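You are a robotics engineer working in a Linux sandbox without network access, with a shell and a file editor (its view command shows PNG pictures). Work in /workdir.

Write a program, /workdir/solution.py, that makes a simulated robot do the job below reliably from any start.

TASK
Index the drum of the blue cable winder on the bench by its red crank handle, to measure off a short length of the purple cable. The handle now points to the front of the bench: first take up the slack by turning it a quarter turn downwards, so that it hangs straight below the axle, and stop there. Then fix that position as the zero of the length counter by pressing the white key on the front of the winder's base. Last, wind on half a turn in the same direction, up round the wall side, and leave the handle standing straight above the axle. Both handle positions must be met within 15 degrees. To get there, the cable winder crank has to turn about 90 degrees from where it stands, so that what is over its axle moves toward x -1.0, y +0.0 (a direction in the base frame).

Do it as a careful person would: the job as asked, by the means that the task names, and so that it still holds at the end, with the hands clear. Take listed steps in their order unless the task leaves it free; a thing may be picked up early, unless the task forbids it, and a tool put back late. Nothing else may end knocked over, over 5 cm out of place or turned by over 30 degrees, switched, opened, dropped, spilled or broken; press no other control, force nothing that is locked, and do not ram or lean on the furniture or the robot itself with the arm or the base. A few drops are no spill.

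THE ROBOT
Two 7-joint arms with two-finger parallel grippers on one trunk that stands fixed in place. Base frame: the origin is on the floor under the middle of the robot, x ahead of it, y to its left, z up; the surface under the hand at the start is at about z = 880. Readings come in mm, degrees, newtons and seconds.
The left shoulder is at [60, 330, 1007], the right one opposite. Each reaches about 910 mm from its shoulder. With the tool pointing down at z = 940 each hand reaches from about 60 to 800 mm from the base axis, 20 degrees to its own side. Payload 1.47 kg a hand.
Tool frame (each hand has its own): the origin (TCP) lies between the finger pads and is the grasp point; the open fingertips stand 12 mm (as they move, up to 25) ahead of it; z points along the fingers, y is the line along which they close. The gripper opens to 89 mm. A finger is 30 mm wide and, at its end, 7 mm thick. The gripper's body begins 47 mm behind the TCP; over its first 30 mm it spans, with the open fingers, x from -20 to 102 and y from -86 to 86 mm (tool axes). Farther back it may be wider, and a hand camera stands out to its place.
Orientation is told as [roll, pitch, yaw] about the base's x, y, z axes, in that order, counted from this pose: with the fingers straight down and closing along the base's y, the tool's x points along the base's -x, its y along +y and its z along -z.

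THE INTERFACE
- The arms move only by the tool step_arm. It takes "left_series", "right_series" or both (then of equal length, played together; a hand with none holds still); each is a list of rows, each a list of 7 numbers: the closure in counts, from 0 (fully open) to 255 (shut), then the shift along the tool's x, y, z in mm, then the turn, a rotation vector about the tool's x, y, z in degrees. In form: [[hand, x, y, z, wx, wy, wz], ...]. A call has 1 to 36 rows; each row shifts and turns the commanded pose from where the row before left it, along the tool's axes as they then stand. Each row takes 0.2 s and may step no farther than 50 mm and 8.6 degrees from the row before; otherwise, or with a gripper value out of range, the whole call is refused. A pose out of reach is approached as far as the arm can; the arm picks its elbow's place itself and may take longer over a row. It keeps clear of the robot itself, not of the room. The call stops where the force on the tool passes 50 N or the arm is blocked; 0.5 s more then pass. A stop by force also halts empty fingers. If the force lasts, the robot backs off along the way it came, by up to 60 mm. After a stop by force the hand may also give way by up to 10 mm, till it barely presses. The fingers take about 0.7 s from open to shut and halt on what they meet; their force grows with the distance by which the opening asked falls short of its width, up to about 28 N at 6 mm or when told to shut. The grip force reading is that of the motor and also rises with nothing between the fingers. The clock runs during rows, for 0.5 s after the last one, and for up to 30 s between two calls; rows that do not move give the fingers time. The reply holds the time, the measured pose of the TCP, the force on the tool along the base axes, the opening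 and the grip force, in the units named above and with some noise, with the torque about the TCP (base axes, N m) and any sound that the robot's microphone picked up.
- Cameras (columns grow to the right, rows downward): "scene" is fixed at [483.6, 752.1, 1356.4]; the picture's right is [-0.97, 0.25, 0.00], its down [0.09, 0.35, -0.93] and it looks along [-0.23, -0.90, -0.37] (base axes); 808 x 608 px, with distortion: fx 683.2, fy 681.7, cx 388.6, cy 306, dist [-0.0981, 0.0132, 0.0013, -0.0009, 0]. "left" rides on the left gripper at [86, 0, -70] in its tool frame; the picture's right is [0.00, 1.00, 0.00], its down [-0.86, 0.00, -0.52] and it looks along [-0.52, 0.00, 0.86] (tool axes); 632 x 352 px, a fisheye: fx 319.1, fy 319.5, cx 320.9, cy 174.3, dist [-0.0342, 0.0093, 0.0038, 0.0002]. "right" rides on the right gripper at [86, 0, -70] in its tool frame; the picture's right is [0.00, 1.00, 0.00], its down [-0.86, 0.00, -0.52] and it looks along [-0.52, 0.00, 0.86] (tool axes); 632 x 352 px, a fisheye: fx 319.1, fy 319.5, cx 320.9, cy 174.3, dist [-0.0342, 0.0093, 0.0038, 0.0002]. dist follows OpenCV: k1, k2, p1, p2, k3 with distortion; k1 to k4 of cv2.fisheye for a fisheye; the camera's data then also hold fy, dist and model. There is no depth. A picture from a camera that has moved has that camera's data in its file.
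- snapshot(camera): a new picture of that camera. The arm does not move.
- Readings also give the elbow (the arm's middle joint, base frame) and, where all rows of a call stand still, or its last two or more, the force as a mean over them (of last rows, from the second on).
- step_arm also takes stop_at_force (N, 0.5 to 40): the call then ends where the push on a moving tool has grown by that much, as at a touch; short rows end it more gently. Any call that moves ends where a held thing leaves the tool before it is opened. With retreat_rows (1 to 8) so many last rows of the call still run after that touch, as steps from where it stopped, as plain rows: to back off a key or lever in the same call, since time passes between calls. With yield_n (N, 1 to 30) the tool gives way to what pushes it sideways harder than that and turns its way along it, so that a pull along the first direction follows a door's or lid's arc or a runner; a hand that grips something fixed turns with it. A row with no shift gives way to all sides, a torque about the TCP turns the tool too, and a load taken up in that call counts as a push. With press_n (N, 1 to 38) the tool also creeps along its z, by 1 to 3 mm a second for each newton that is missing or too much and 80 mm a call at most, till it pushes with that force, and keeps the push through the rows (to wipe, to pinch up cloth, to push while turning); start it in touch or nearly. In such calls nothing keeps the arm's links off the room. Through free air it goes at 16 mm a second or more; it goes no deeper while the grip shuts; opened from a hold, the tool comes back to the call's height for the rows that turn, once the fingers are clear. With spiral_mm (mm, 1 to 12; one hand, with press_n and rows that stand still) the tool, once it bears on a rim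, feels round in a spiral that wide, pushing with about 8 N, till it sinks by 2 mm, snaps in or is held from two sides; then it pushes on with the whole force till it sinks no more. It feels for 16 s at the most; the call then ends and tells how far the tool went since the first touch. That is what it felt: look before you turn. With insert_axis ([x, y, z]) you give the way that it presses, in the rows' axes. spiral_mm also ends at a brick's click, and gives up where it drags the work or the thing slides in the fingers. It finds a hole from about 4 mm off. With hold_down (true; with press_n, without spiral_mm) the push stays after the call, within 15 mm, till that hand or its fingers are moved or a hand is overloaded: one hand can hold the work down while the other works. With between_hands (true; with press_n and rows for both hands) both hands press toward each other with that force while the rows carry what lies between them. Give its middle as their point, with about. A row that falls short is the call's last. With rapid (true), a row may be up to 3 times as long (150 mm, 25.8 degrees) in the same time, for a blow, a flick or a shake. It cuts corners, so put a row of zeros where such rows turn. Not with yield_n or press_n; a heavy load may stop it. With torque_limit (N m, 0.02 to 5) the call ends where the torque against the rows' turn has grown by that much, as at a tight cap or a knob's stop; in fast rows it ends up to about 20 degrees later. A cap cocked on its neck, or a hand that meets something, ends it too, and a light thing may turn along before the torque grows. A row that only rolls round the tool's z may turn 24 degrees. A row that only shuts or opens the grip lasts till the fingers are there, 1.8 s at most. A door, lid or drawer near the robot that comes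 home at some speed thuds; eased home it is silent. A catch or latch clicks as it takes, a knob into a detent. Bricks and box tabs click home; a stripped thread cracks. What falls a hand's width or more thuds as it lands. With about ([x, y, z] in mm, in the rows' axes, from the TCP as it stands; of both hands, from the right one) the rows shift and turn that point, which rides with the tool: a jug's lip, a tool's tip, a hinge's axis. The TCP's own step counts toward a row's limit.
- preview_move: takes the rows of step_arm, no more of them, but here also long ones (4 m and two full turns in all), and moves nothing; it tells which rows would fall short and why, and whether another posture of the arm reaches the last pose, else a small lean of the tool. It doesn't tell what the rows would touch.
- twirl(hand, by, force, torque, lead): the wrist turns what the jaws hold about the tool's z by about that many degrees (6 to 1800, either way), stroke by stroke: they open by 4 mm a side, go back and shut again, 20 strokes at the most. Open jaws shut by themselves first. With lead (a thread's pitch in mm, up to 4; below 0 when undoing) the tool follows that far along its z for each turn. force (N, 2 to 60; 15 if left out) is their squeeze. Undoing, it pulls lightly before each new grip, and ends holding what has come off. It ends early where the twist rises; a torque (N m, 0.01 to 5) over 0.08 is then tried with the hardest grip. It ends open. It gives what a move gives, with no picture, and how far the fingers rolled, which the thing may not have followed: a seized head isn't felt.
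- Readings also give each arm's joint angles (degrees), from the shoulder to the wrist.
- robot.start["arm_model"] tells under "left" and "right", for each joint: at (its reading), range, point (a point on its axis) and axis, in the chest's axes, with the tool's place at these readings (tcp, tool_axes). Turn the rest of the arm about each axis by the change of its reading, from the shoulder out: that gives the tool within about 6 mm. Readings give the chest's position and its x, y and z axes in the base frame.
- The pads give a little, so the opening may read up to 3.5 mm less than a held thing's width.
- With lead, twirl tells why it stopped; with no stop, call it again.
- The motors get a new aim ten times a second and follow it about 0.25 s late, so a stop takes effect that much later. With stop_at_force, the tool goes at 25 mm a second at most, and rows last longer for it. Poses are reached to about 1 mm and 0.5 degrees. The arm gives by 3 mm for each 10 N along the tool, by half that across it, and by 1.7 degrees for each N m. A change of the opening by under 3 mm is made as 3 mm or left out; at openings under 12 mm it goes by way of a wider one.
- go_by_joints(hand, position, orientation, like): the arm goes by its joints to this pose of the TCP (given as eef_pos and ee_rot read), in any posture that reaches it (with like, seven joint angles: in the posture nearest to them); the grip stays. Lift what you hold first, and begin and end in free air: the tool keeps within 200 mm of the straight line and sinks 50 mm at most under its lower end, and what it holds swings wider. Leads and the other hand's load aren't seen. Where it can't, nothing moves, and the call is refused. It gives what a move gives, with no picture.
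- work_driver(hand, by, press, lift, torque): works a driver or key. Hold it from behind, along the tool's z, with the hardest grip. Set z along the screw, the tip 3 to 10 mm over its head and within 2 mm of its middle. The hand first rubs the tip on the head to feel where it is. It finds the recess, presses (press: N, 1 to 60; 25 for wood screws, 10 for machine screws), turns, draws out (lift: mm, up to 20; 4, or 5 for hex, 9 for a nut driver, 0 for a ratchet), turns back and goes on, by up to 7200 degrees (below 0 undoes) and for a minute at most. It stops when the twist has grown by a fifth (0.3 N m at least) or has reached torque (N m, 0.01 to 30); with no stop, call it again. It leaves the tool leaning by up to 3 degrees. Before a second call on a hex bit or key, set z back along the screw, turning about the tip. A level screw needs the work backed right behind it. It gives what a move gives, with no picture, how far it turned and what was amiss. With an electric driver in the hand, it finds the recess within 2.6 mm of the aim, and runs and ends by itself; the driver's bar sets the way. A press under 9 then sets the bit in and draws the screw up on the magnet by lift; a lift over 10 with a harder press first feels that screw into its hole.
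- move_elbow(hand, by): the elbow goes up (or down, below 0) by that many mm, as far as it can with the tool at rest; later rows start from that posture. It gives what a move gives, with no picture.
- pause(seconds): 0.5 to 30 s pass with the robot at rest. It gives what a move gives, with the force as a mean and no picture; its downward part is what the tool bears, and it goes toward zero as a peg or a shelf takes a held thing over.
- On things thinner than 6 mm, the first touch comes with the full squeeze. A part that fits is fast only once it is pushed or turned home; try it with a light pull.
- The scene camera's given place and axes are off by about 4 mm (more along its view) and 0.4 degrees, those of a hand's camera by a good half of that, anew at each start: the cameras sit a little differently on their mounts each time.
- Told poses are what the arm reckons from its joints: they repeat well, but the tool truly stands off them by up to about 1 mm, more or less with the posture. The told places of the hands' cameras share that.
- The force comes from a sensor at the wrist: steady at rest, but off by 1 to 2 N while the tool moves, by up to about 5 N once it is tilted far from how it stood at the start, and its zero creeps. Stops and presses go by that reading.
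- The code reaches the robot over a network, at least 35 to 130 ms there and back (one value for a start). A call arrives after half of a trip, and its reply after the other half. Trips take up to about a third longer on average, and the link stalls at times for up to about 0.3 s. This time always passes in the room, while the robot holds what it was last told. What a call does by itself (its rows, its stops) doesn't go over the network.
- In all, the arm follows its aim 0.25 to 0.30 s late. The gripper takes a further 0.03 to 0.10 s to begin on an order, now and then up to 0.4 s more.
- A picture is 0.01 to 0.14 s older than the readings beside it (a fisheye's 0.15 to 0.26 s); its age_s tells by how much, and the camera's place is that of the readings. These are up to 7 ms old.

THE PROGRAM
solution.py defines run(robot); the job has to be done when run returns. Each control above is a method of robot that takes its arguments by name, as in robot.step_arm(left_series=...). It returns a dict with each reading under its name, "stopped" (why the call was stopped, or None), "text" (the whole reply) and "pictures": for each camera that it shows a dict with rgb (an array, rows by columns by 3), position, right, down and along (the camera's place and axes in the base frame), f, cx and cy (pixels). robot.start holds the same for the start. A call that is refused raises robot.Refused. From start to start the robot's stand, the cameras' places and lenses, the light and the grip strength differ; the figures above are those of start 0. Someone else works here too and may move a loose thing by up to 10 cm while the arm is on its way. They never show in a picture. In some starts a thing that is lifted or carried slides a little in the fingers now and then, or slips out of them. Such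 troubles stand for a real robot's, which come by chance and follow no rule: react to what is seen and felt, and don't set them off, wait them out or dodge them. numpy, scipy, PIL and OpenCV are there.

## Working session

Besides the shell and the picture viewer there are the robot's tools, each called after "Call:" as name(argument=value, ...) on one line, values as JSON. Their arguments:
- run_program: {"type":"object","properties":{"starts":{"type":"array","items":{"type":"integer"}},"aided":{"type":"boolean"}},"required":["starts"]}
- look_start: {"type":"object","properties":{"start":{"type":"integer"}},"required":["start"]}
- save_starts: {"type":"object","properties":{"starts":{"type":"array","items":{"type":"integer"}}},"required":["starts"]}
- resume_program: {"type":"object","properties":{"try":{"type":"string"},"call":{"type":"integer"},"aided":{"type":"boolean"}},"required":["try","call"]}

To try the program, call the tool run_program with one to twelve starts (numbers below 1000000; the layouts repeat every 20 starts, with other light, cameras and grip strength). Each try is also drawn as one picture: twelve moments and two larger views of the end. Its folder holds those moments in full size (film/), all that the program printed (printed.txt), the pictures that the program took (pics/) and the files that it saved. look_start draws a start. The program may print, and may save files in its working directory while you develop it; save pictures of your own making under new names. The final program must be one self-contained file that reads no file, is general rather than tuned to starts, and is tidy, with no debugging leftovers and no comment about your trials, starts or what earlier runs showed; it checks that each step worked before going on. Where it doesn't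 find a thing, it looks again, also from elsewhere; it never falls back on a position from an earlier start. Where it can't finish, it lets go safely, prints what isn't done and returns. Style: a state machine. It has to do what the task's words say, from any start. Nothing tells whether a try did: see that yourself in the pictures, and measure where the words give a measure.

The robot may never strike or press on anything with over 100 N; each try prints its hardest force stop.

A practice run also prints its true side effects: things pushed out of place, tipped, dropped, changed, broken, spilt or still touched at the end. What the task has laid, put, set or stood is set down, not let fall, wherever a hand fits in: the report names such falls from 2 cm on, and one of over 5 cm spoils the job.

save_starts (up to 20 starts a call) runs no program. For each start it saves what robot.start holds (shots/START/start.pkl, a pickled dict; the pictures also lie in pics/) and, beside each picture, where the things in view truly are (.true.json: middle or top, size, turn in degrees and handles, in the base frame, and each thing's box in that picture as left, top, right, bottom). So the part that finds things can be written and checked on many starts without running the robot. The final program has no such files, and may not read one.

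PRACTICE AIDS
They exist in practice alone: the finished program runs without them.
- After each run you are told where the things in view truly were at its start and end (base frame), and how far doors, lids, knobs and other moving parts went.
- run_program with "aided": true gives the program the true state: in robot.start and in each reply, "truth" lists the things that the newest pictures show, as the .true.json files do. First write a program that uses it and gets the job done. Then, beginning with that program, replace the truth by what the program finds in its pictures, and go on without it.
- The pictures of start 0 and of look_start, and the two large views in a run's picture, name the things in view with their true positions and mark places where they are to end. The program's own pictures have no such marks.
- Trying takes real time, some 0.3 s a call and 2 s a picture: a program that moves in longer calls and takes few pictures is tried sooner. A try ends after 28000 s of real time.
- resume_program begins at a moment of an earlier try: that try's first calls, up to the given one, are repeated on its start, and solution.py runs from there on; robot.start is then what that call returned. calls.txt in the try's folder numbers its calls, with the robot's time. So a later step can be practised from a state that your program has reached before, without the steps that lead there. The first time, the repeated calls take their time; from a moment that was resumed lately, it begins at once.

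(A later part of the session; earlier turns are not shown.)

Call:
run_program(starts=[200,201,202,203,204,205,206,207,208,209,210,211])

```text
start 200: the program ran to its end; ended at 100 s after 77 calls; force stops 0; side effects: none; picture: runs/010_start200/film.png
truly, at the start (base frame, mm): cable winder crank middle [499.0, 78.0, 1062.0], turned to 90.0 degrees (shut 0.0, open 360.0); cable winder zero key middle [445.0, 200.0, 902.0], slid to -0.0 (shut 0.0, open 3.0); worn power lead second plug middle [456.0, 310.0, 897.0], turned -90.0 degrees; worn power lead first plug middle [456.0, 380.0, 897.0], turned -90.0 degrees
truly, at the end (base frame, mm): cable winder crank middle [500.0, 78.0, 1063.0], turned to 361.7 degrees (shut 0.0, open 360.0); cable winder zero key middle [445.0, 200.0, 902.0], slid to -0.0 (shut 0.0, open 3.0); converter box middle [789.0, -202.0, 1363.0], turned -88.0 degrees; worn power lead second plug middle [456.0, 310.0, 897.0], turned -90.0 degrees; converter box middle [786.0, -38.0, 1363.0], turned -87.0 degrees; worn power lead first plug middle [456.0, 380.0, 897.0], turned -90.0 degrees; power lead second plug middle [456.0, 455.0, 897.0], turned -90.0 degrees; converter box middle [787.0, -354.0, 1363.0], turned -93.0 degrees; converter box middle [787.0, 120.0, 1363.0], turned -92.0 degrees; power lead first plug middle [456.0, 525.0, 897.0], turned -90.0 degrees; converter box middle [786.0, 115.0, 1389.0], turned -85.0 degrees; crimp press right die middle [510.0, -482.0, 987.0], slid to -0.0 (shut 0.0, open 7.0)
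truly, parts that move: cable winder crank turns from 0 (shut) to 360 (open) degrees: 90 at the start, 90 to 361.7 on the way, 361.7 at the end; cable winder zero key slides from 0 (shut) to 3 (open) mm: -0 at the start, -0 to 3 on the way, -0 at the end; crimp press left die slides from 0 (shut) to 7 (open) mm: -0 at the start, -0 to -0 on the way, -0 at the end; crimp press right die slides from 0 (shut) to 7 (open) mm: -0 at the start, -0 to -0 on the way, -0 at the end; crimp press lever turns from 0 (shut) to 75 (open) degrees: -0 at the start, -0 to -0 on the way, -0 at the end; safety tester start key slides from 0 (shut) to 3 (open) mm: -0 at the start, -0 to -0 on the way, -0 at the end
The red handle is at [ 410.  -64. 1065.].
The handle stands at 90.2 degrees.
The handle stands at 182.1 degrees.
The white key is at [444. 200. 900.].
Key pressed. Click heard: True. Counter reads zero: True.
The handle stands at 181.9 degrees.
The handle stands at 361.9 degrees.
All three steps are done.

start 201: the program ran to its end; ended at 99 s after 78 calls; force stops 0; side effects: none; picture: runs/010_start201/film.png
truly, at the start (base frame, mm): cable winder crank middle [549.0, 28.0, 1062.0], turned to 90.0 degrees (shut 0.0, open 360.0); cable winder zero key middle [495.0, 150.0, 902.0], slid to -0.0 (shut 0.0, open 3.0)
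truly, at the end (base frame, mm): cable winder crank middle [550.0, 28.0, 1063.0], turned to 360.5 degrees (shut 0.0, open 360.0); cable winder zero key middle [495.0, 150.0, 902.0], slid to -0.0 (shut 0.0, open 3.0); worn power lead second plug middle [506.0, 260.0, 897.0], turned -90.0 degrees; converter box middle [836.0, -88.0, 1363.0], turned -87.0 degrees; worn power lead first plug middle [506.0, 330.0, 897.0], turned -90.0 degrees; power lead second plug middle [506.0, 405.0, 897.0], turned -90.0 degrees; converter box middle [837.0, -404.0, 1363.0], turned -93.0 degrees; power lead first plug middle [506.0, 475.0, 897.0], turned -90.0 degrees; converter box middle [837.0, 70.0, 1363.0], turned -92.0 degrees; converter box middle [836.0, 65.0, 1389.0], turned -85.0 degrees; crimp press right die middle [560.0, -532.0, 987.0], slid to -0.0 (shut 0.0, open 7.0); crimp press lever middle [629.0, -610.0, 1141.0], turned to -0.0 degrees (shut 0.0, open 75.0)
truly, parts that move: cable winder crank turns from 0 (shut) to 360 (open) degrees: 90 at the start, 90 to 360.5 on the way, 360.5 at the end; cable winder zero key slides from 0 (shut) to 3 (open) mm: -0 at the start, -0 to 3 on the way, -0 at the end; crimp press left die slides from 0 (shut) to 7 (open) mm: -0 at the start, -0 to -0 on the way, -0 at the end; crimp press right die slides from 0 (shut) to 7 (open) mm: -0 at the start, -0 to -0 on the way, -0 at the end; crimp press lever turns from 0 (shut) to 75 (open) degrees: -0 at the start, -0 to -0 on the way, -0 at the end; safety tester start key slides from 0 (shut) to 3 (open) mm: -0 at the start, -0 to -0 on the way, -0 at the end
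The red handle is at [ 464. -113. 1061.].
The handle stands at 89.9 degrees.
The handle stands at 181.4 degrees.
The white key is at [499. 149. 902.].
Key pressed. Click heard: True. Counter reads zero: True.
The handle stands at 181.2 degrees.
The handle stands at 360.5 degrees.
All three steps are done.

start 202: the program ran to its end; ended at 100 s after 77 calls; force stops 0; side effects: none; picture: runs/010_start202/film.png
truly, at the start (base frame, mm): cable winder crank middle [499.0, -22.0, 1062.0], turned to 90.0 degrees (shut 0.0, open 360.0); cable winder zero key middle [445.0, 100.0, 902.0], slid to -0.0 (shut 0.0, open 3.0); worn power lead second plug middle [456.0, 210.0, 897.0], turned -90.0 degrees; crimp press left die middle [510.0, -538.0, 987.0], slid to -0.0 (shut 0.0, open 7.0); worn power lead first plug middle [456.0, 280.0, 897.0], turned -90.0 degrees
truly, at the end (base frame, mm): cable winder crank middle [500.0, -22.0, 1063.0], turned to 361.0 degrees (shut 0.0, open 360.0); cable winder zero key middle [445.0, 100.0, 902.0], slid to -0.0 (shut 0.0, open 3.0); worn power lead second plug middle [456.0, 210.0, 897.0], turned -90.0 degrees; converter box middle [786.0, -138.0, 1363.0], turned -87.0 degrees; worn power lead first plug middle [456.0, 280.0, 897.0], turned -90.0 degrees; power lead second plug middle [456.0, 355.0, 897.0], turned -90.0 degrees; converter box middle [787.0, -454.0, 1363.0], turned -93.0 degrees; power lead first plug middle [456.0, 425.0, 897.0], turned -90.0 degrees; converter box middle [787.0, 19.0, 1363.0], turned -92.0 degrees; converter box middle [786.0, 14.0, 1389.0], turned -85.0 degrees; crimp press right die middle [510.0, -582.0, 987.0], slid to -0.0 (shut 0.0, open 7.0)
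truly, parts that move: cable winder crank turns from 0 (shut) to 360 (open) degrees: 90 at the start, 88.6 to 361 on the way, 361 at the end; cable winder zero key slides from 0 (shut) to 3 (open) mm: -0 at the start, -0 to 3 on the way, -0 at the end; crimp press left die slides from 0 (shut) to 7 (open) mm: -0 at the start, -0 to -0 on the way, -0 at the end; crimp press right die slides from 0 (shut) to 7 (open) mm: -0 at the start, -0 to -0 on the way, -0 at the end; crimp press lever turns from 0 (shut) to 75 (open) degrees: -0 at the start, -0 to -0 on the way, -0 at the end; safety tester start key slides from 0 (shut) to 3 (open) mm: -0 at the start, -0 to -0 on the way, -0 at the end
The red handle is at [ 418. -160. 1056.].
The handle stands at 89.8 degrees.
The handle stands at 178.4 degrees.
The white key is at [446.  98. 908.].
Key pressed. Click heard: True. Counter reads zero: True.
The handle stands at 178.3 degrees.
The handle stands at 358.9 degrees.
All three steps are done.

start 203: the program ran to its end; ended at 96 s after 74 calls; force stops 0; side effects: none; picture: runs/010_start203/film.png
truly, at the start (base frame, mm): cable winder crank middle [499.0, 28.0, 1062.0], turned to 90.0 degrees (shut 0.0, open 360.0); cable winder zero key middle [445.0, 150.0, 902.0], slid to -0.0 (shut 0.0, open 3.0); worn power lead second plug middle [456.0, 260.0, 897.0], turned -90.0 degrees; worn power lead first plug middle [456.0, 330.0, 897.0], turned -90.0 degrees; power lead second plug middle [456.0, 405.0, 897.0], turned -90.0 degrees
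truly, at the end (base frame, mm): cable winder crank middle [500.0, 28.0, 1063.0], turned to 359.4 degrees (shut 0.0, open 360.0); cable winder zero key middle [445.0, 150.0, 902.0], slid to -0.0 (shut 0.0, open 3.0); converter box middle [789.0, -252.0, 1363.0], turned -88.0 degrees; worn power lead second plug middle [456.0, 260.0, 897.0], turned -90.0 degrees; converter box middle [786.0, -88.0, 1363.0], turned -87.0 degrees; worn power lead first plug middle [456.0, 330.0, 897.0], turned -90.0 degrees; power lead second plug middle [456.0, 405.0, 897.0], turned -90.0 degrees; converter box middle [787.0, -404.0, 1363.0], turned -93.0 degrees; power lead first plug middle [456.0, 475.0, 897.0], turned -90.0 degrees; converter box middle [787.0, 70.0, 1363.0], turned -92.0 degrees; converter box middle [786.0, 65.0, 1389.0], turned -85.0 degrees; crimp press right die middle [510.0, -532.0, 987.0], slid to -0.0 (shut 0.0, open 7.0)
truly, parts that move: cable winder crank turns from 0 (shut) to 360 (open) degrees: 90 at the start, 89.8 to 359.4 on the way, 359.4 at the end; cable winder zero key slides from 0 (shut) to 3 (open) mm: -0 at the start, -0 to 3 on the way, -0 at the end; crimp press left die slides from 0 (shut) to 7 (open) mm: -0 at the start, -0 to -0 on the way, -0 at the end; crimp press right die slides from 0 (shut) to 7 (open) mm: -0 at the start, -0 to -0 on the way, -0 at the end; crimp press lever turns from 0 (shut) to 75 (open) degrees: -0 at the start, -0 to -0 on the way, -0 at the end; safety tester start key slides from 0 (shut) to 3 (open) mm: -0 at the start, -0 to -0 on the way, -0 at the end
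The red handle is at [ 416. -113. 1061.].
The handle stands at 90.1 degrees.
The handle stands at 179.3 degrees.
The white key is at [446. 151. 901.].
Key pressed. Click heard: True. Counter reads zero: True.
The handle stands at 179.2 degrees.
The handle stands at 359.6 degrees.
All three steps are done.

start 204: the program ran to its end; ended at 97 s after 76 calls; force stops 0; side effects: none; picture: runs/010_start204/film.png
truly, at the start (base frame, mm): cable winder crank middle [499.0, 78.0, 1062.0], turned to 90.0 degrees (shut 0.0, open 360.0); cable winder zero key middle [445.0, 200.0, 902.0], slid to -0.0 (shut 0.0, open 3.0); worn power lead second plug middle [456.0, 310.0, 897.0], turned -90.0 degrees; worn power lead first plug middle [456.0, 380.0, 897.0], turned -90.0 degrees
truly, at the end (base frame, mm): cable winder crank middle [500.0, 78.0, 1063.0], turned to 362.3 degrees (shut 0.0, open 360.0); cable winder zero key middle [445.0, 200.0, 902.0], slid to -0.0 (shut 0.0, open 3.0); worn power lead second plug middle [456.0, 310.0, 897.0], turned -90.0 degrees; converter box middle [789.0, -202.0, 1363.0], turned -88.0 degrees; converter box middle [786.0, -38.0, 1363.0], turned -87.0 degrees; worn power lead first plug middle [456.0, 380.0, 897.0], turned -90.0 degrees; power lead second plug middle [456.0, 455.0, 897.0], turned -90.0 degrees; converter box middle [787.0, -354.0, 1363.0], turned -93.0 degrees; power lead first plug middle [456.0, 525.0, 897.0], turned -90.0 degrees; converter box middle [787.0, 120.0, 1363.0], turned -92.0 degrees; converter box middle [786.0, 115.0, 1389.0], turned -85.0 degrees; crimp press lever middle [579.0, -560.0, 1141.0], turned to -0.0 degrees (shut 0.0, open 75.0)
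truly, parts that move: cable winder crank turns from 0 (shut) to 360 (open) degrees: 90 at the start, 90 to 362.3 on the way, 362.3 at the end; cable winder zero key slides from 0 (shut) to 3 (open) mm: -0 at the start, -0 to 3 on the way, -0 at the end; crimp press left die slides from 0 (shut) to 7 (open) mm: -0 at the start, -0 to -0 on the way, -0 at the end; crimp press lever turns from 0 (shut) to 75 (open) degrees: -0 at the start, -0 to -0 on the way, -0 at the end; crimp press right die slides from 0 (shut) to 7 (open) mm: -0 at the start, -0 to -0 on the way, -0 at the end; safety tester start key slides from 0 (shut) to 3 (open) mm: -0 at the start, -0 to -0 on the way, -0 at the end
The red handle is at [ 413.  -63. 1058.].
The handle stands at 90.2 degrees.
The handle stands at 180.6 degrees.
The white key is at [443. 199. 913.].
Key pressed. Click heard: True. Counter reads zero: True.
The handle stands at 180.8 degrees.
The handle stands at 360.5 degrees.
All three steps are done.

start 205: the program ran to its end; ended at 98 s after 79 calls; force stops 0; side effects: none; picture: runs/010_start205/film.png
truly, at the start (base frame, mm): cable winder crank middle [549.0, 28.0, 1062.0], turned to 90.0 degrees (shut 0.0, open 360.0); cable winder zero key middle [495.0, 150.0, 902.0], slid to -0.0 (shut 0.0, open 3.0); worn power lead second plug middle [506.0, 260.0, 897.0], turned -90.0 degrees; worn power lead first plug middle [506.0, 330.0, 897.0], turned -90.0 degrees; power lead second plug middle [506.0, 405.0, 897.0], turned -90.0 degrees
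truly, at the end (base frame, mm): cable winder crank middle [550.0, 28.0, 1063.0], turned to 359.5 degrees (shut 0.0, open 360.0); cable winder zero key middle [495.0, 150.0, 902.0], slid to -0.0 (shut 0.0, open 3.0); worn power lead second plug middle [506.0, 260.0, 897.0], turned -90.0 degrees; converter box middle [836.0, -88.0, 1363.0], turned -87.0 degrees; worn power lead first plug middle [506.0, 330.0, 897.0], turned -90.0 degrees; power lead second plug middle [506.0, 405.0, 897.0], turned -90.0 degrees; converter box middle [837.0, -404.0, 1363.0], turned -93.0 degrees; power lead first plug middle [506.0, 475.0, 897.0], turned -90.0 degrees; converter box middle [837.0, 70.0, 1363.0], turned -92.0 degrees; converter box middle [836.0, 65.0, 1389.0], turned -85.0 degrees; crimp press right die middle [560.0, -532.0, 987.0], slid to -0.0 (shut 0.0, open 7.0); crimp press lever middle [629.0, -610.0, 1141.0], turned to -0.0 degrees (shut 0.0, open 75.0)
truly, parts that move: cable winder crank turns from 0 (shut) to 360 (open) degrees: 90 at the start, 90 to 359.5 on the way, 359.5 at the end; cable winder zero key slides from 0 (shut) to 3 (open) mm: -0 at the start, -0 to 3 on the way, -0 at the end; crimp press left die slides from 0 (shut) to 7 (open) mm: -0 at the start, -0 to -0 on the way, -0 at the end; crimp press right die slides from 0 (shut) to 7 (open) mm: -0 at the start, -0 to -0 on the way, -0 at the end; crimp press lever turns from 0 (shut) to 75 (open) degrees: -0 at the start, -0 to -0 on the way, -0 at the end; safety tester start key slides from 0 (shut) to 3 (open) mm: -0 at the start, -0 to -0 on the way, -0 at the end
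The red handle is at [ 466. -115. 1063.].
The handle stands at 90.1 degrees.
The handle stands at 181.2 degrees.
The white key is at [495. 153. 901.].
Key pressed. Click heard: True. Counter reads zero: True.
The handle stands at 181.5 degrees.
The handle stands at 361.0 degrees.
All three steps are done.

start 206: the program ran to its end; ended at 98 s after 76 calls; force stops 0; side effects: none; picture: runs/010_start206/film.png
truly, at the start (base frame, mm): cable winder crank middle [499.0, -22.0, 1062.0], turned to 90.0 degrees (shut 0.0, open 360.0); cable winder zero key middle [445.0, 100.0, 902.0], slid to -0.0 (shut 0.0, open 3.0); worn power lead second plug middle [456.0, 210.0, 897.0], turned -90.0 degrees; worn power lead first plug middle [456.0, 280.0, 897.0], turned -90.0 degrees; power lead second plug middle [456.0, 355.0, 897.0], turned -90.0 degrees; power lead first plug middle [456.0, 425.0, 897.0], turned -90.0 degrees; worn power lead middle [665.0, 245.0, 884.0]
truly, at the end (base frame, mm): cable winder crank middle [500.0, -22.0, 1063.0], turned to 359.6 degrees (shut 0.0, open 360.0); cable winder zero key middle [445.0, 100.0, 902.0], slid to -0.0 (shut 0.0, open 3.0); worn power lead second plug middle [456.0, 210.0, 897.0], turned -90.0 degrees; converter box middle [789.0, -302.0, 1363.0], turned -88.0 degrees; converter box middle [786.0, -138.0, 1363.0], turned -87.0 degrees; worn power lead first plug middle [456.0, 280.0, 897.0], turned -90.0 degrees; power lead second plug middle [456.0, 355.0, 897.0], turned -90.0 degrees; converter box middle [787.0, -454.0, 1363.0], turned -93.0 degrees; power lead first plug middle [456.0, 425.0, 897.0], turned -90.0 degrees; converter box middle [787.0, 20.0, 1363.0], turned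 -92.0 degrees; converter box middle [786.0, 15.0, 1389.0], turned -85.0 degrees; crimp press right die middle [510.0, -582.0, 987.0], slid to -0.0 (shut 0.0, open 7.0); crimp press lever middle [579.0, -660.0, 1141.0], turned to -0.0 degrees (shut 0.0, open 75.0)
truly, parts that move: cable winder crank turns from 0 (shut) to 360 (open) degrees: 90 at the start, 90 to 359.6 on the way, 359.6 at the end; cable winder zero key slides from 0 (shut) to 3 (open) mm: -0 at the start, -0 to 3 on the way, -0 at the end; crimp press left die slides from 0 (shut) to 7 (open) mm: -0 at the start, -0 to -0 on the way, -0 at the end; crimp press right die slides from 0 (shut) to 7 (open) mm: -0 at the start, -0 to -0 on the way, -0 at the end; crimp press lever turns from 0 (shut) to 75 (open) degrees: -0 at the start, -0 to -0 on the way, -0 at the end; safety tester start key slides from 0 (shut) to 3 (open) mm: -0 at the start, -0 to -0 on the way, -0 at the end
The red handle is at [ 415. -163. 1060.].
The handle stands at 89.9 degrees.
The handle stands at 180.8 degrees.
The white key is at [447.  96. 904.].
Key pressed. Click heard: True. Counter reads zero: True.
The handle stands at 180.8 degrees.
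The handle stands at 359.4 degrees.
All three steps are done.

start 207: the program ran to its end; ended at 99 s after 76 calls; force stops 0; side effects: none; picture: runs/010_start207/film.png
truly, at the start (base frame, mm): cable winder crank middle [499.0, 28.0, 1062.0], turned to 90.0 degrees (shut 0.0, open 360.0); cable winder zero key middle [445.0, 150.0, 902.0], slid to -0.0 (shut 0.0, open 3.0); worn power lead second plug middle [456.0, 260.0, 897.0], turned -90.0 degrees; worn power lead first plug middle [456.0, 330.0, 897.0], turned -90.0 degrees; power lead second plug middle [456.0, 405.0, 897.0], turned -90.0 degrees
truly, at the end (base frame, mm): cable winder crank middle [500.0, 28.0, 1063.0], turned to 358.6 degrees (shut 0.0, open 360.0); cable winder zero key middle [445.0, 150.0, 902.0], slid to -0.0 (shut 0.0, open 3.0); converter box middle [789.0, -252.0, 1363.0], turned -88.0 degrees; worn power lead second plug middle [456.0, 260.0, 897.0], turned -90.0 degrees; converter box middle [786.0, -88.0, 1363.0], turned -87.0 degrees; worn power lead first plug middle [456.0, 330.0, 897.0], turned -90.0 degrees; power lead second plug middle [456.0, 405.0, 897.0], turned -90.0 degrees; converter box middle [787.0, -404.0, 1363.0], turned -93.0 degrees; converter box middle [787.0, 70.0, 1363.0], turned -92.0 degrees; power lead first plug middle [456.0, 475.0, 897.0], turned -90.0 degrees; converter box middle [786.0, 65.0, 1389.0], turned -85.0 degrees; crimp press right die middle [510.0, -532.0, 987.0], slid to -0.0 (shut 0.0, open 7.0)
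truly, parts that move: cable winder crank turns from 0 (shut) to 360 (open) degrees: 90 at the start, 89.5 to 358.6 on the way, 358.6 at the end; cable winder zero key slides from 0 (shut) to 3 (open) mm: -0 at the start, -0 to 3 on the way, -0 at the end; crimp press left die slides from 0 (shut) to 7 (open) mm: -0 at the start, -0 to -0 on the way, -0 at the end; crimp press right die slides from 0 (shut) to 7 (open) mm: -0 at the start, -0 to -0 on the way, -0 at the end; crimp press lever turns from 0 (shut) to 75 (open) degrees: -0 at the start, -0 to -0 on the way, -0 at the end; safety tester start key slides from 0 (shut) to 3 (open) mm: -0 at the start, -0 to -0 on the way, -0 at the end
The red handle is at [ 415. -111. 1064.].
The handle stands at 90.0 degrees.
The handle stands at 178.7 degrees.
The white key is at [450. 150. 900.].
Key pressed. Click heard: True. Counter reads zero: True.
The handle stands at 178.7 degrees.
The handle stands at 358.7 degrees.
All three steps are done.

start 208: the program ran to its end; ended at 101 s after 78 calls; force stops 0; side effects: none; picture: runs/010_start208/film.png
truly, at the start (base frame, mm): cable winder crank middle [499.0, 78.0, 1062.0], turned to 90.0 degrees (shut 0.0, open 360.0); cable winder zero key middle [445.0, 200.0, 902.0], slid to -0.0 (shut 0.0, open 3.0); worn power lead second plug middle [456.0, 310.0, 897.0], turned -90.0 degrees; worn power lead first plug middle [456.0, 380.0, 897.0], turned -90.0 degrees; power lead second plug middle [456.0, 455.0, 897.0], turned -90.0 degrees
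truly, at the end (base frame, mm): cable winder crank middle [500.0, 78.0, 1063.0], turned to 359.6 degrees (shut 0.0, open 360.0); cable winder zero key middle [445.0, 200.0, 902.0], slid to -0.0 (shut 0.0, open 3.0); converter box middle [789.0, -202.0, 1363.0], turned -88.0 degrees; worn power lead second plug middle [456.0, 310.0, 897.0], turned -90.0 degrees; converter box middle [786.0, -38.0, 1363.0], turned -87.0 degrees; worn power lead first plug middle [456.0, 380.0, 897.0], turned -90.0 degrees; power lead second plug middle [456.0, 455.0, 897.0], turned -90.0 degrees; converter box middle [787.0, -354.0, 1363.0], turned -93.0 degrees; power lead first plug middle [456.0, 525.0, 897.0], turned -90.0 degrees; converter box middle [787.0, 120.0, 1363.0], turned -92.0 degrees; converter box middle [786.0, 115.0, 1389.0], turned -85.0 degrees; crimp press right die middle [510.0, -482.0, 987.0], slid to -0.0 (shut 0.0, open 7.0); crimp press lever middle [579.0, -560.0, 1141.0], turned to -0.0 degrees (shut 0.0, open 75.0)
truly, parts that move: cable winder crank turns from 0 (shut) to 360 (open) degrees: 90 at the start, 89.9 to 359.6 on the way, 359.6 at the end; cable winder zero key slides from 0 (shut) to 3 (open) mm: -0 at the start, -0 to 3 on the way, -0 at the end; crimp press left die slides from 0 (shut) to 7 (open) mm: -0 at the start, -0 to -0 on the way, -0 at the end; crimp press right die slides from 0 (shut) to 7 (open) mm: -0 at the start, -0 to -0 on the way, -0 at the end; crimp press lever turns from 0 (shut) to 75 (open) degrees: -0 at the start, -0 to -0 on the way, -0 at the end; safety tester start key slides from 0 (shut) to 3 (open) mm: -0 at the start, -0 to -0 on the way, -0 at the end
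The red handle is at [ 417.  -63. 1060.].
The handle stands at 90.2 degrees.
The handle stands at 180.7 degrees.
The white key is at [449. 198. 902.].
Key pressed. Click heard: True. Counter reads zero: True.
The handle stands at 180.6 degrees.
The handle stands at 359.8 degrees.
All three steps are done.

start 209: the program ran to its end; ended at 99 s after 76 calls; force stops 0; side effects: none; picture: runs/010_start209/film.png
truly, at the start (base frame, mm): cable winder crank middle [549.0, 28.0, 1062.0], turned to 90.0 degrees (shut 0.0, open 360.0); cable winder zero key middle [495.0, 150.0, 902.0], slid to -0.0 (shut 0.0, open 3.0); worn power lead second plug middle [506.0, 260.0, 897.0], turned -90.0 degrees; worn power lead first plug middle [506.0, 330.0, 897.0], turned -90.0 degrees; power lead second plug middle [506.0, 405.0, 897.0], turned -90.0 degrees
truly, at the end (base frame, mm): cable winder crank middle [550.0, 28.0, 1063.0], turned to 361.8 degrees (shut 0.0, open 360.0); cable winder zero key middle [495.0, 150.0, 902.0], slid to -0.0 (shut 0.0, open 3.0); worn power lead second plug middle [506.0, 260.0, 897.0], turned -90.0 degrees; converter box middle [836.0, -88.0, 1363.0], turned -87.0 degrees; worn power lead first plug middle [506.0, 330.0, 897.0], turned -90.0 degrees; power lead second plug middle [506.0, 405.0, 897.0], turned -90.0 degrees; converter box middle [837.0, 69.0, 1363.0], turned -92.0 degrees; converter box middle [836.0, 64.0, 1389.0], turned -85.0 degrees; power lead first plug middle [506.0, 475.0, 897.0], turned -90.0 degrees; crimp press right die middle [560.0, -532.0, 987.0], slid to -0.0 (shut 0.0, open 7.0)
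truly, parts that move: cable winder crank turns from 0 (shut) to 360 (open) degrees: 90 at the start, 89.2 to 361.8 on the way, 361.8 at the end; cable winder zero key slides from 0 (shut) to 3 (open) mm: -0 at the start, -0 to 3 on the way, -0 at the end; crimp press left die slides from 0 (shut) to 7 (open) mm: -0 at the start, -0 to -0 on the way, -0 at the end; crimp press right die slides from 0 (shut) to 7 (open) mm: -0 at the start, -0 to -0 on the way, -0 at the end; crimp press lever turns from 0 (shut) to 75 (open) degrees: -0 at the start, -0 to -0 on the way, -0 at the end; safety tester start key slides from 0 (shut) to 3 (open) mm: -0 at the start, -0 to -0 on the way, -0 at the end
The red handle is at [ 461. -111. 1065.].
The handle stands at 89.8 degrees.
The handle stands at 178.8 degrees.
The white key is at [494. 149. 903.].
Key pressed. Click heard: True. Counter reads zero: True.
The handle stands at 178.9 degrees.
The handle stands at 360.5 degrees.
All three steps are done.

start 210: the program ran to its end; ended at 98 s after 77 calls; force stops 0; side effects: none; picture: runs/010_start210/film.png
truly, at the start (base frame, mm): cable winder crank middle [499.0, -22.0, 1062.0], turned to 90.0 degrees (shut 0.0, open 360.0); cable winder zero key middle [445.0, 100.0, 902.0], slid to -0.0 (shut 0.0, open 3.0); worn power lead second plug middle [456.0, 210.0, 897.0], turned -90.0 degrees; worn power lead first plug middle [456.0, 280.0, 897.0], turned -90.0 degrees; crimp press left die middle [510.0, -538.0, 987.0], slid to -0.0 (shut 0.0, open 7.0)
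truly, at the end (base frame, mm): cable winder crank middle [500.0, -22.0, 1063.0], turned to 362.0 degrees (shut 0.0, open 360.0); cable winder zero key middle [445.0, 100.0, 902.0], slid to -0.0 (shut 0.0, open 3.0); worn power lead second plug middle [456.0, 210.0, 897.0], turned -90.0 degrees; converter box middle [789.0, -302.0, 1363.0], turned -88.0 degrees; converter box middle [786.0, -138.0, 1363.0], turned -87.0 degrees; worn power lead first plug middle [456.0, 280.0, 897.0], turned -90.0 degrees; power lead second plug middle [456.0, 355.0, 897.0], turned -90.0 degrees; converter box middle [787.0, -454.0, 1363.0], turned -93.0 degrees; power lead first plug middle [456.0, 425.0, 897.0], turned -90.0 degrees; converter box middle [787.0, 19.0, 1363.0], turned -92.0 degrees; converter box middle [786.0, 14.0, 1389.0], turned -85.0 degrees; crimp press right die middle [510.0, -582.0, 987.0], slid to -0.0 (shut 0.0, open 7.0)
truly, parts that move: cable winder crank turns from 0 (shut) to 360 (open) degrees: 90 at the start, 89.7 to 362 on the way, 362 at the end; cable winder zero key slides from 0 (shut) to 3 (open) mm: -0 at the start, -0 to 3 on the way, -0 at the end; crimp press left die slides from 0 (shut) to 7 (open) mm: -0 at the start, -0 to -0 on the way, -0 at the end; crimp press right die slides from 0 (shut) to 7 (open) mm: -0 at the start, -0 to -0 on the way, -0 at the end; crimp press lever turns from 0 (shut) to 75 (open) degrees: -0 at the start, -0 to -0 on the way, -0 at the end; safety tester start key slides from 0 (shut) to 3 (open) mm: -0 at the start, -0 to -0 on the way, -0 at the end
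The red handle is at [ 412. -161. 1061.].
The handle stands at 89.7 degrees.
The handle stands at 179.6 degrees.
The white key is at [448.  98. 901.].
Key pressed. Click heard: True. Counter reads zero: True.
The handle stands at 179.4 degrees.
The handle stands at 360.5 degrees.
All three steps are done.

start 211: the program ran to its end; ended at 99 s after 77 calls; force stops 0; side effects: none; picture: runs/010_start211/film.png
truly, at the start (base frame, mm): cable winder crank middle [499.0, 28.0, 1062.0], turned to 90.0 degrees (shut 0.0, open 360.0); cable winder zero key middle [445.0, 150.0, 902.0], slid to -0.0 (shut 0.0, open 3.0); converter box middle [786.0, -88.0, 1363.0], turned -87.0 degrees; worn power lead second plug middle [456.0, 260.0, 897.0], turned -90.0 degrees; converter box middle [789.0, -252.0, 1363.0], turned -88.0 degrees
truly, at the end (base frame, mm): cable winder crank middle [500.0, 28.0, 1063.0], turned to 361.1 degrees (shut 0.0, open 360.0); cable winder zero key middle [445.0, 150.0, 902.0], slid to -0.0 (shut 0.0, open 3.0); worn power lead second plug middle [456.0, 260.0, 897.0], turned -90.0 degrees; converter box middle [789.0, -252.0, 1363.0], turned -88.0 degrees; converter box middle [786.0, -88.0, 1363.0], turned -87.0 degrees; worn power lead first plug middle [456.0, 330.0, 897.0], turned -90.0 degrees; power lead second plug middle [456.0, 405.0, 897.0], turned -90.0 degrees; converter box middle [787.0, -404.0, 1363.0], turned -93.0 degrees; power lead first plug middle [456.0, 475.0, 897.0], turned -90.0 degrees; converter box middle [787.0, 69.0, 1363.0], turned -92.0 degrees; converter box middle [786.0, 64.0, 1389.0], turned -85.0 degrees; crimp press right die middle [510.0, -532.0, 987.0], slid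 to -0.0 (shut 0.0, open 7.0); crimp press lever middle [578.0, -610.0, 1141.0], turned to -0.0 degrees (shut 0.0, open 75.0)
truly, parts that move: cable winder crank turns from 0 (shut) to 360 (open) degrees: 90 at the start, 90 to 361.1 on the way, 361.1 at the end; cable winder zero key slides from 0 (shut) to 3 (open) mm: -0 at the start, -0 to 3 on the way, -0 at the end; crimp press left die slides from 0 (shut) to 7 (open) mm: -0 at the start, -0 to -0 on the way, -0 at the end; crimp press right die slides from 0 (shut) to 7 (open) mm: -0 at the start, -0 to -0 on the way, -0 at the end; crimp press lever turns from 0 (shut) to 75 (open) degrees: -0 at the start, -0 to -0 on the way, -0 at the end; safety tester start key slides from 0 (shut) to 3 (open) mm: -0 at the start, -0 to -0 on the way, -0 at the end
The red handle is at [ 414. -113. 1061.].
The handle stands at 90.0 degrees.
The handle stands at 180.0 degrees.
The white key is at [444. 148. 907.].
Key pressed. Click heard: True. Counter reads zero: True.
The handle stands at 180.0 degrees.
The handle stands at 361.2 degrees.
All three steps are done.
```

View /workdir/runs/010_start204/film.png

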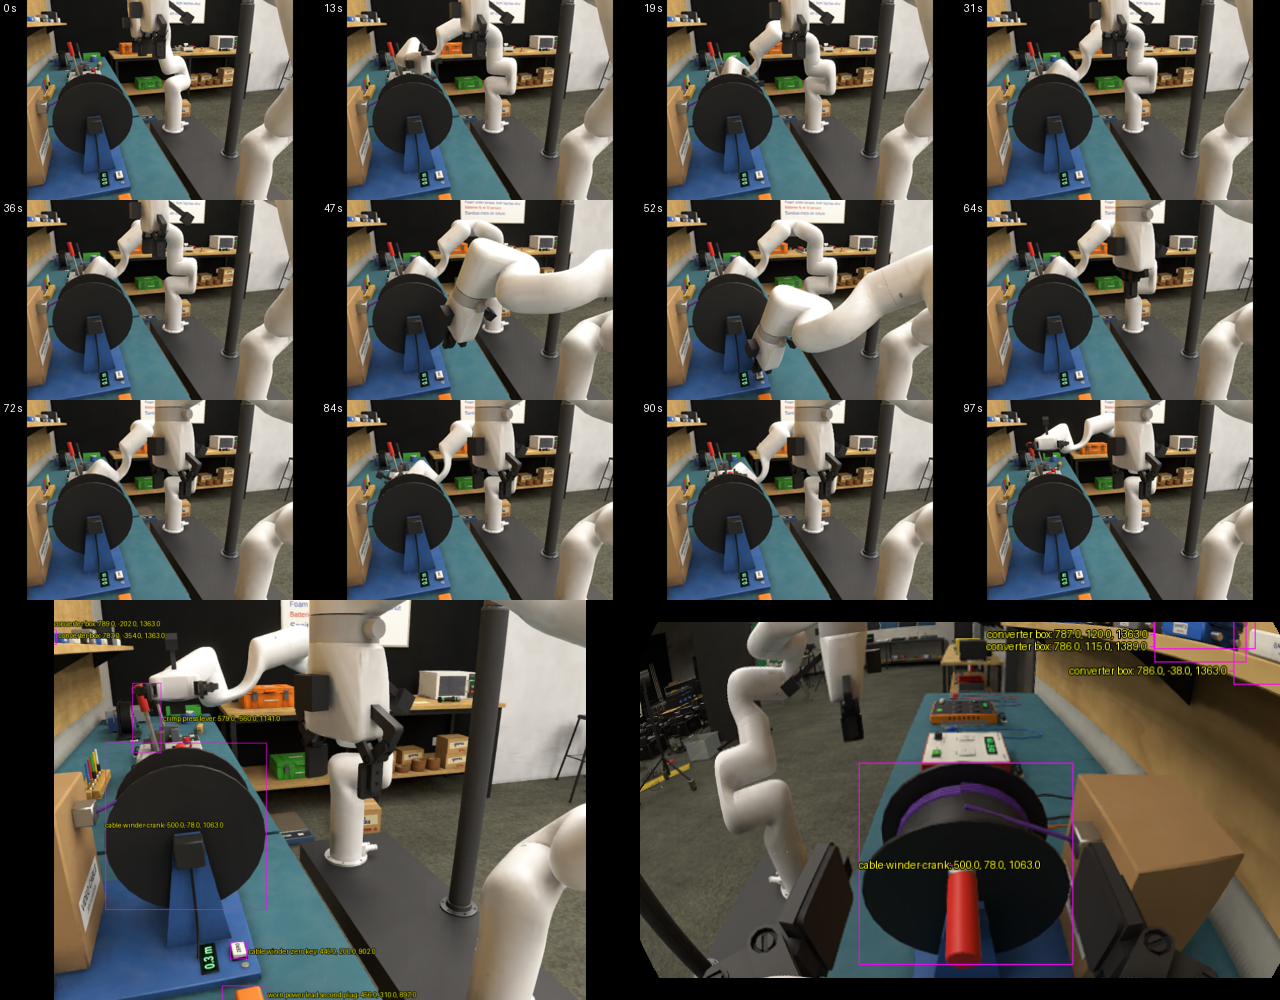

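```bash
cd /workdir && ls runs/010_start204 runs/010_start204/pics && cut -c1-260 runs/010_start204/calls.txt | sed -n 1,90p
```

```text
runs/010_start204:
calls.txt
film
film.png
pics
printed.txt
solution.py

runs/010_start204/pics:
000_left.json
000_left.png
000_right.json
000_right.png
000_scene.json
000_scene.png
002_right.json
002_right.png
006_right.json
006_right.png
010_right.json
010_right.png
016_right.json
016_right.png
019_right.json
019_right.png
034_right.json
034_right.png
036_left.json
036_left.png
039_left.json
039_left.png
043_left.json
043_left.png
048_left.json
048_left.png
066_left.json
066_left.png
072_right.json
072_right.png
091_right.json
091_right.png
1 1.1 s pause
2 1.1 s snapshot
3 2.0 s step_arm
4 3.2 s step_arm
5 4.2 s pause
6 4.3 s snapshot
7 5.5 s step_arm
8 6.5 s pause
9 6.6 s snapshot
10 9.4 s step_arm
11 13.4 s step_arm
12 14.8 s step_arm
13 15.9 s pause
14 15.9 s snapshot
15 16.7 s step_arm
16 17.8 s pause
17 17.9 s snapshot
18 18.7 s step_arm
19 21.9 s step_arm
20 23.4 s step_arm
21 26.0 s step_arm
22 28.6 s step_arm
23 31.2 s step_arm
24 32.8 s step_arm
25 34.6 s step_arm
26 35.4 s step_arm
27 36.5 s pause
28 36.5 s snapshot
29 37.6 s pause
30 37.7 s snapshot
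31 39.2 s step_arm
32 40.3 s pause
33 40.4 s snapshot
34 41.7 s step_arm
35 42.8 s pause
36 42.8 s snapshot
37 44.4 s step_arm
38 45.8 s step_arm
39 46.9 s pause
40 46.9 s snapshot
41 48.6 s step_arm
42 50.6 s step_arm
43 51.4 s step_arm
44 52.2 s step_arm
45 53.0 s step_arm
46 53.8 s step_arm
47 54.5 s step_arm
48 55.3 s step_arm
49 56.1 s step_arm
50 56.9 s step_arm
51 57.7 s step_arm
52 58.5 s step_arm
53 59.8 s step_arm
54 61.2 s step_arm
55 62.2 s pause
56 62.3 s snapshot
57 64.3 s step_arm
58 65.9 s step_arm
59 66.7 s step_arm
60 67.8 s pause
61 67.8 s snapshot
62 68.7 s step_arm
63 71.8 s step_arm
64 73.4 s step_arm
65 76.4 s step_arm
66 79.0 s step_arm
67 81.6 s step_arm
68 84.4 s step_arm
69 87.2 s step_arm
70 89.8 s step_arm
71 91.6 s step_arm
72 93.4 s step_arm
73 94.2 s step_arm
74 95.3 s pause
75 95.3 s snapshot
76 96.8 s step_arm
```

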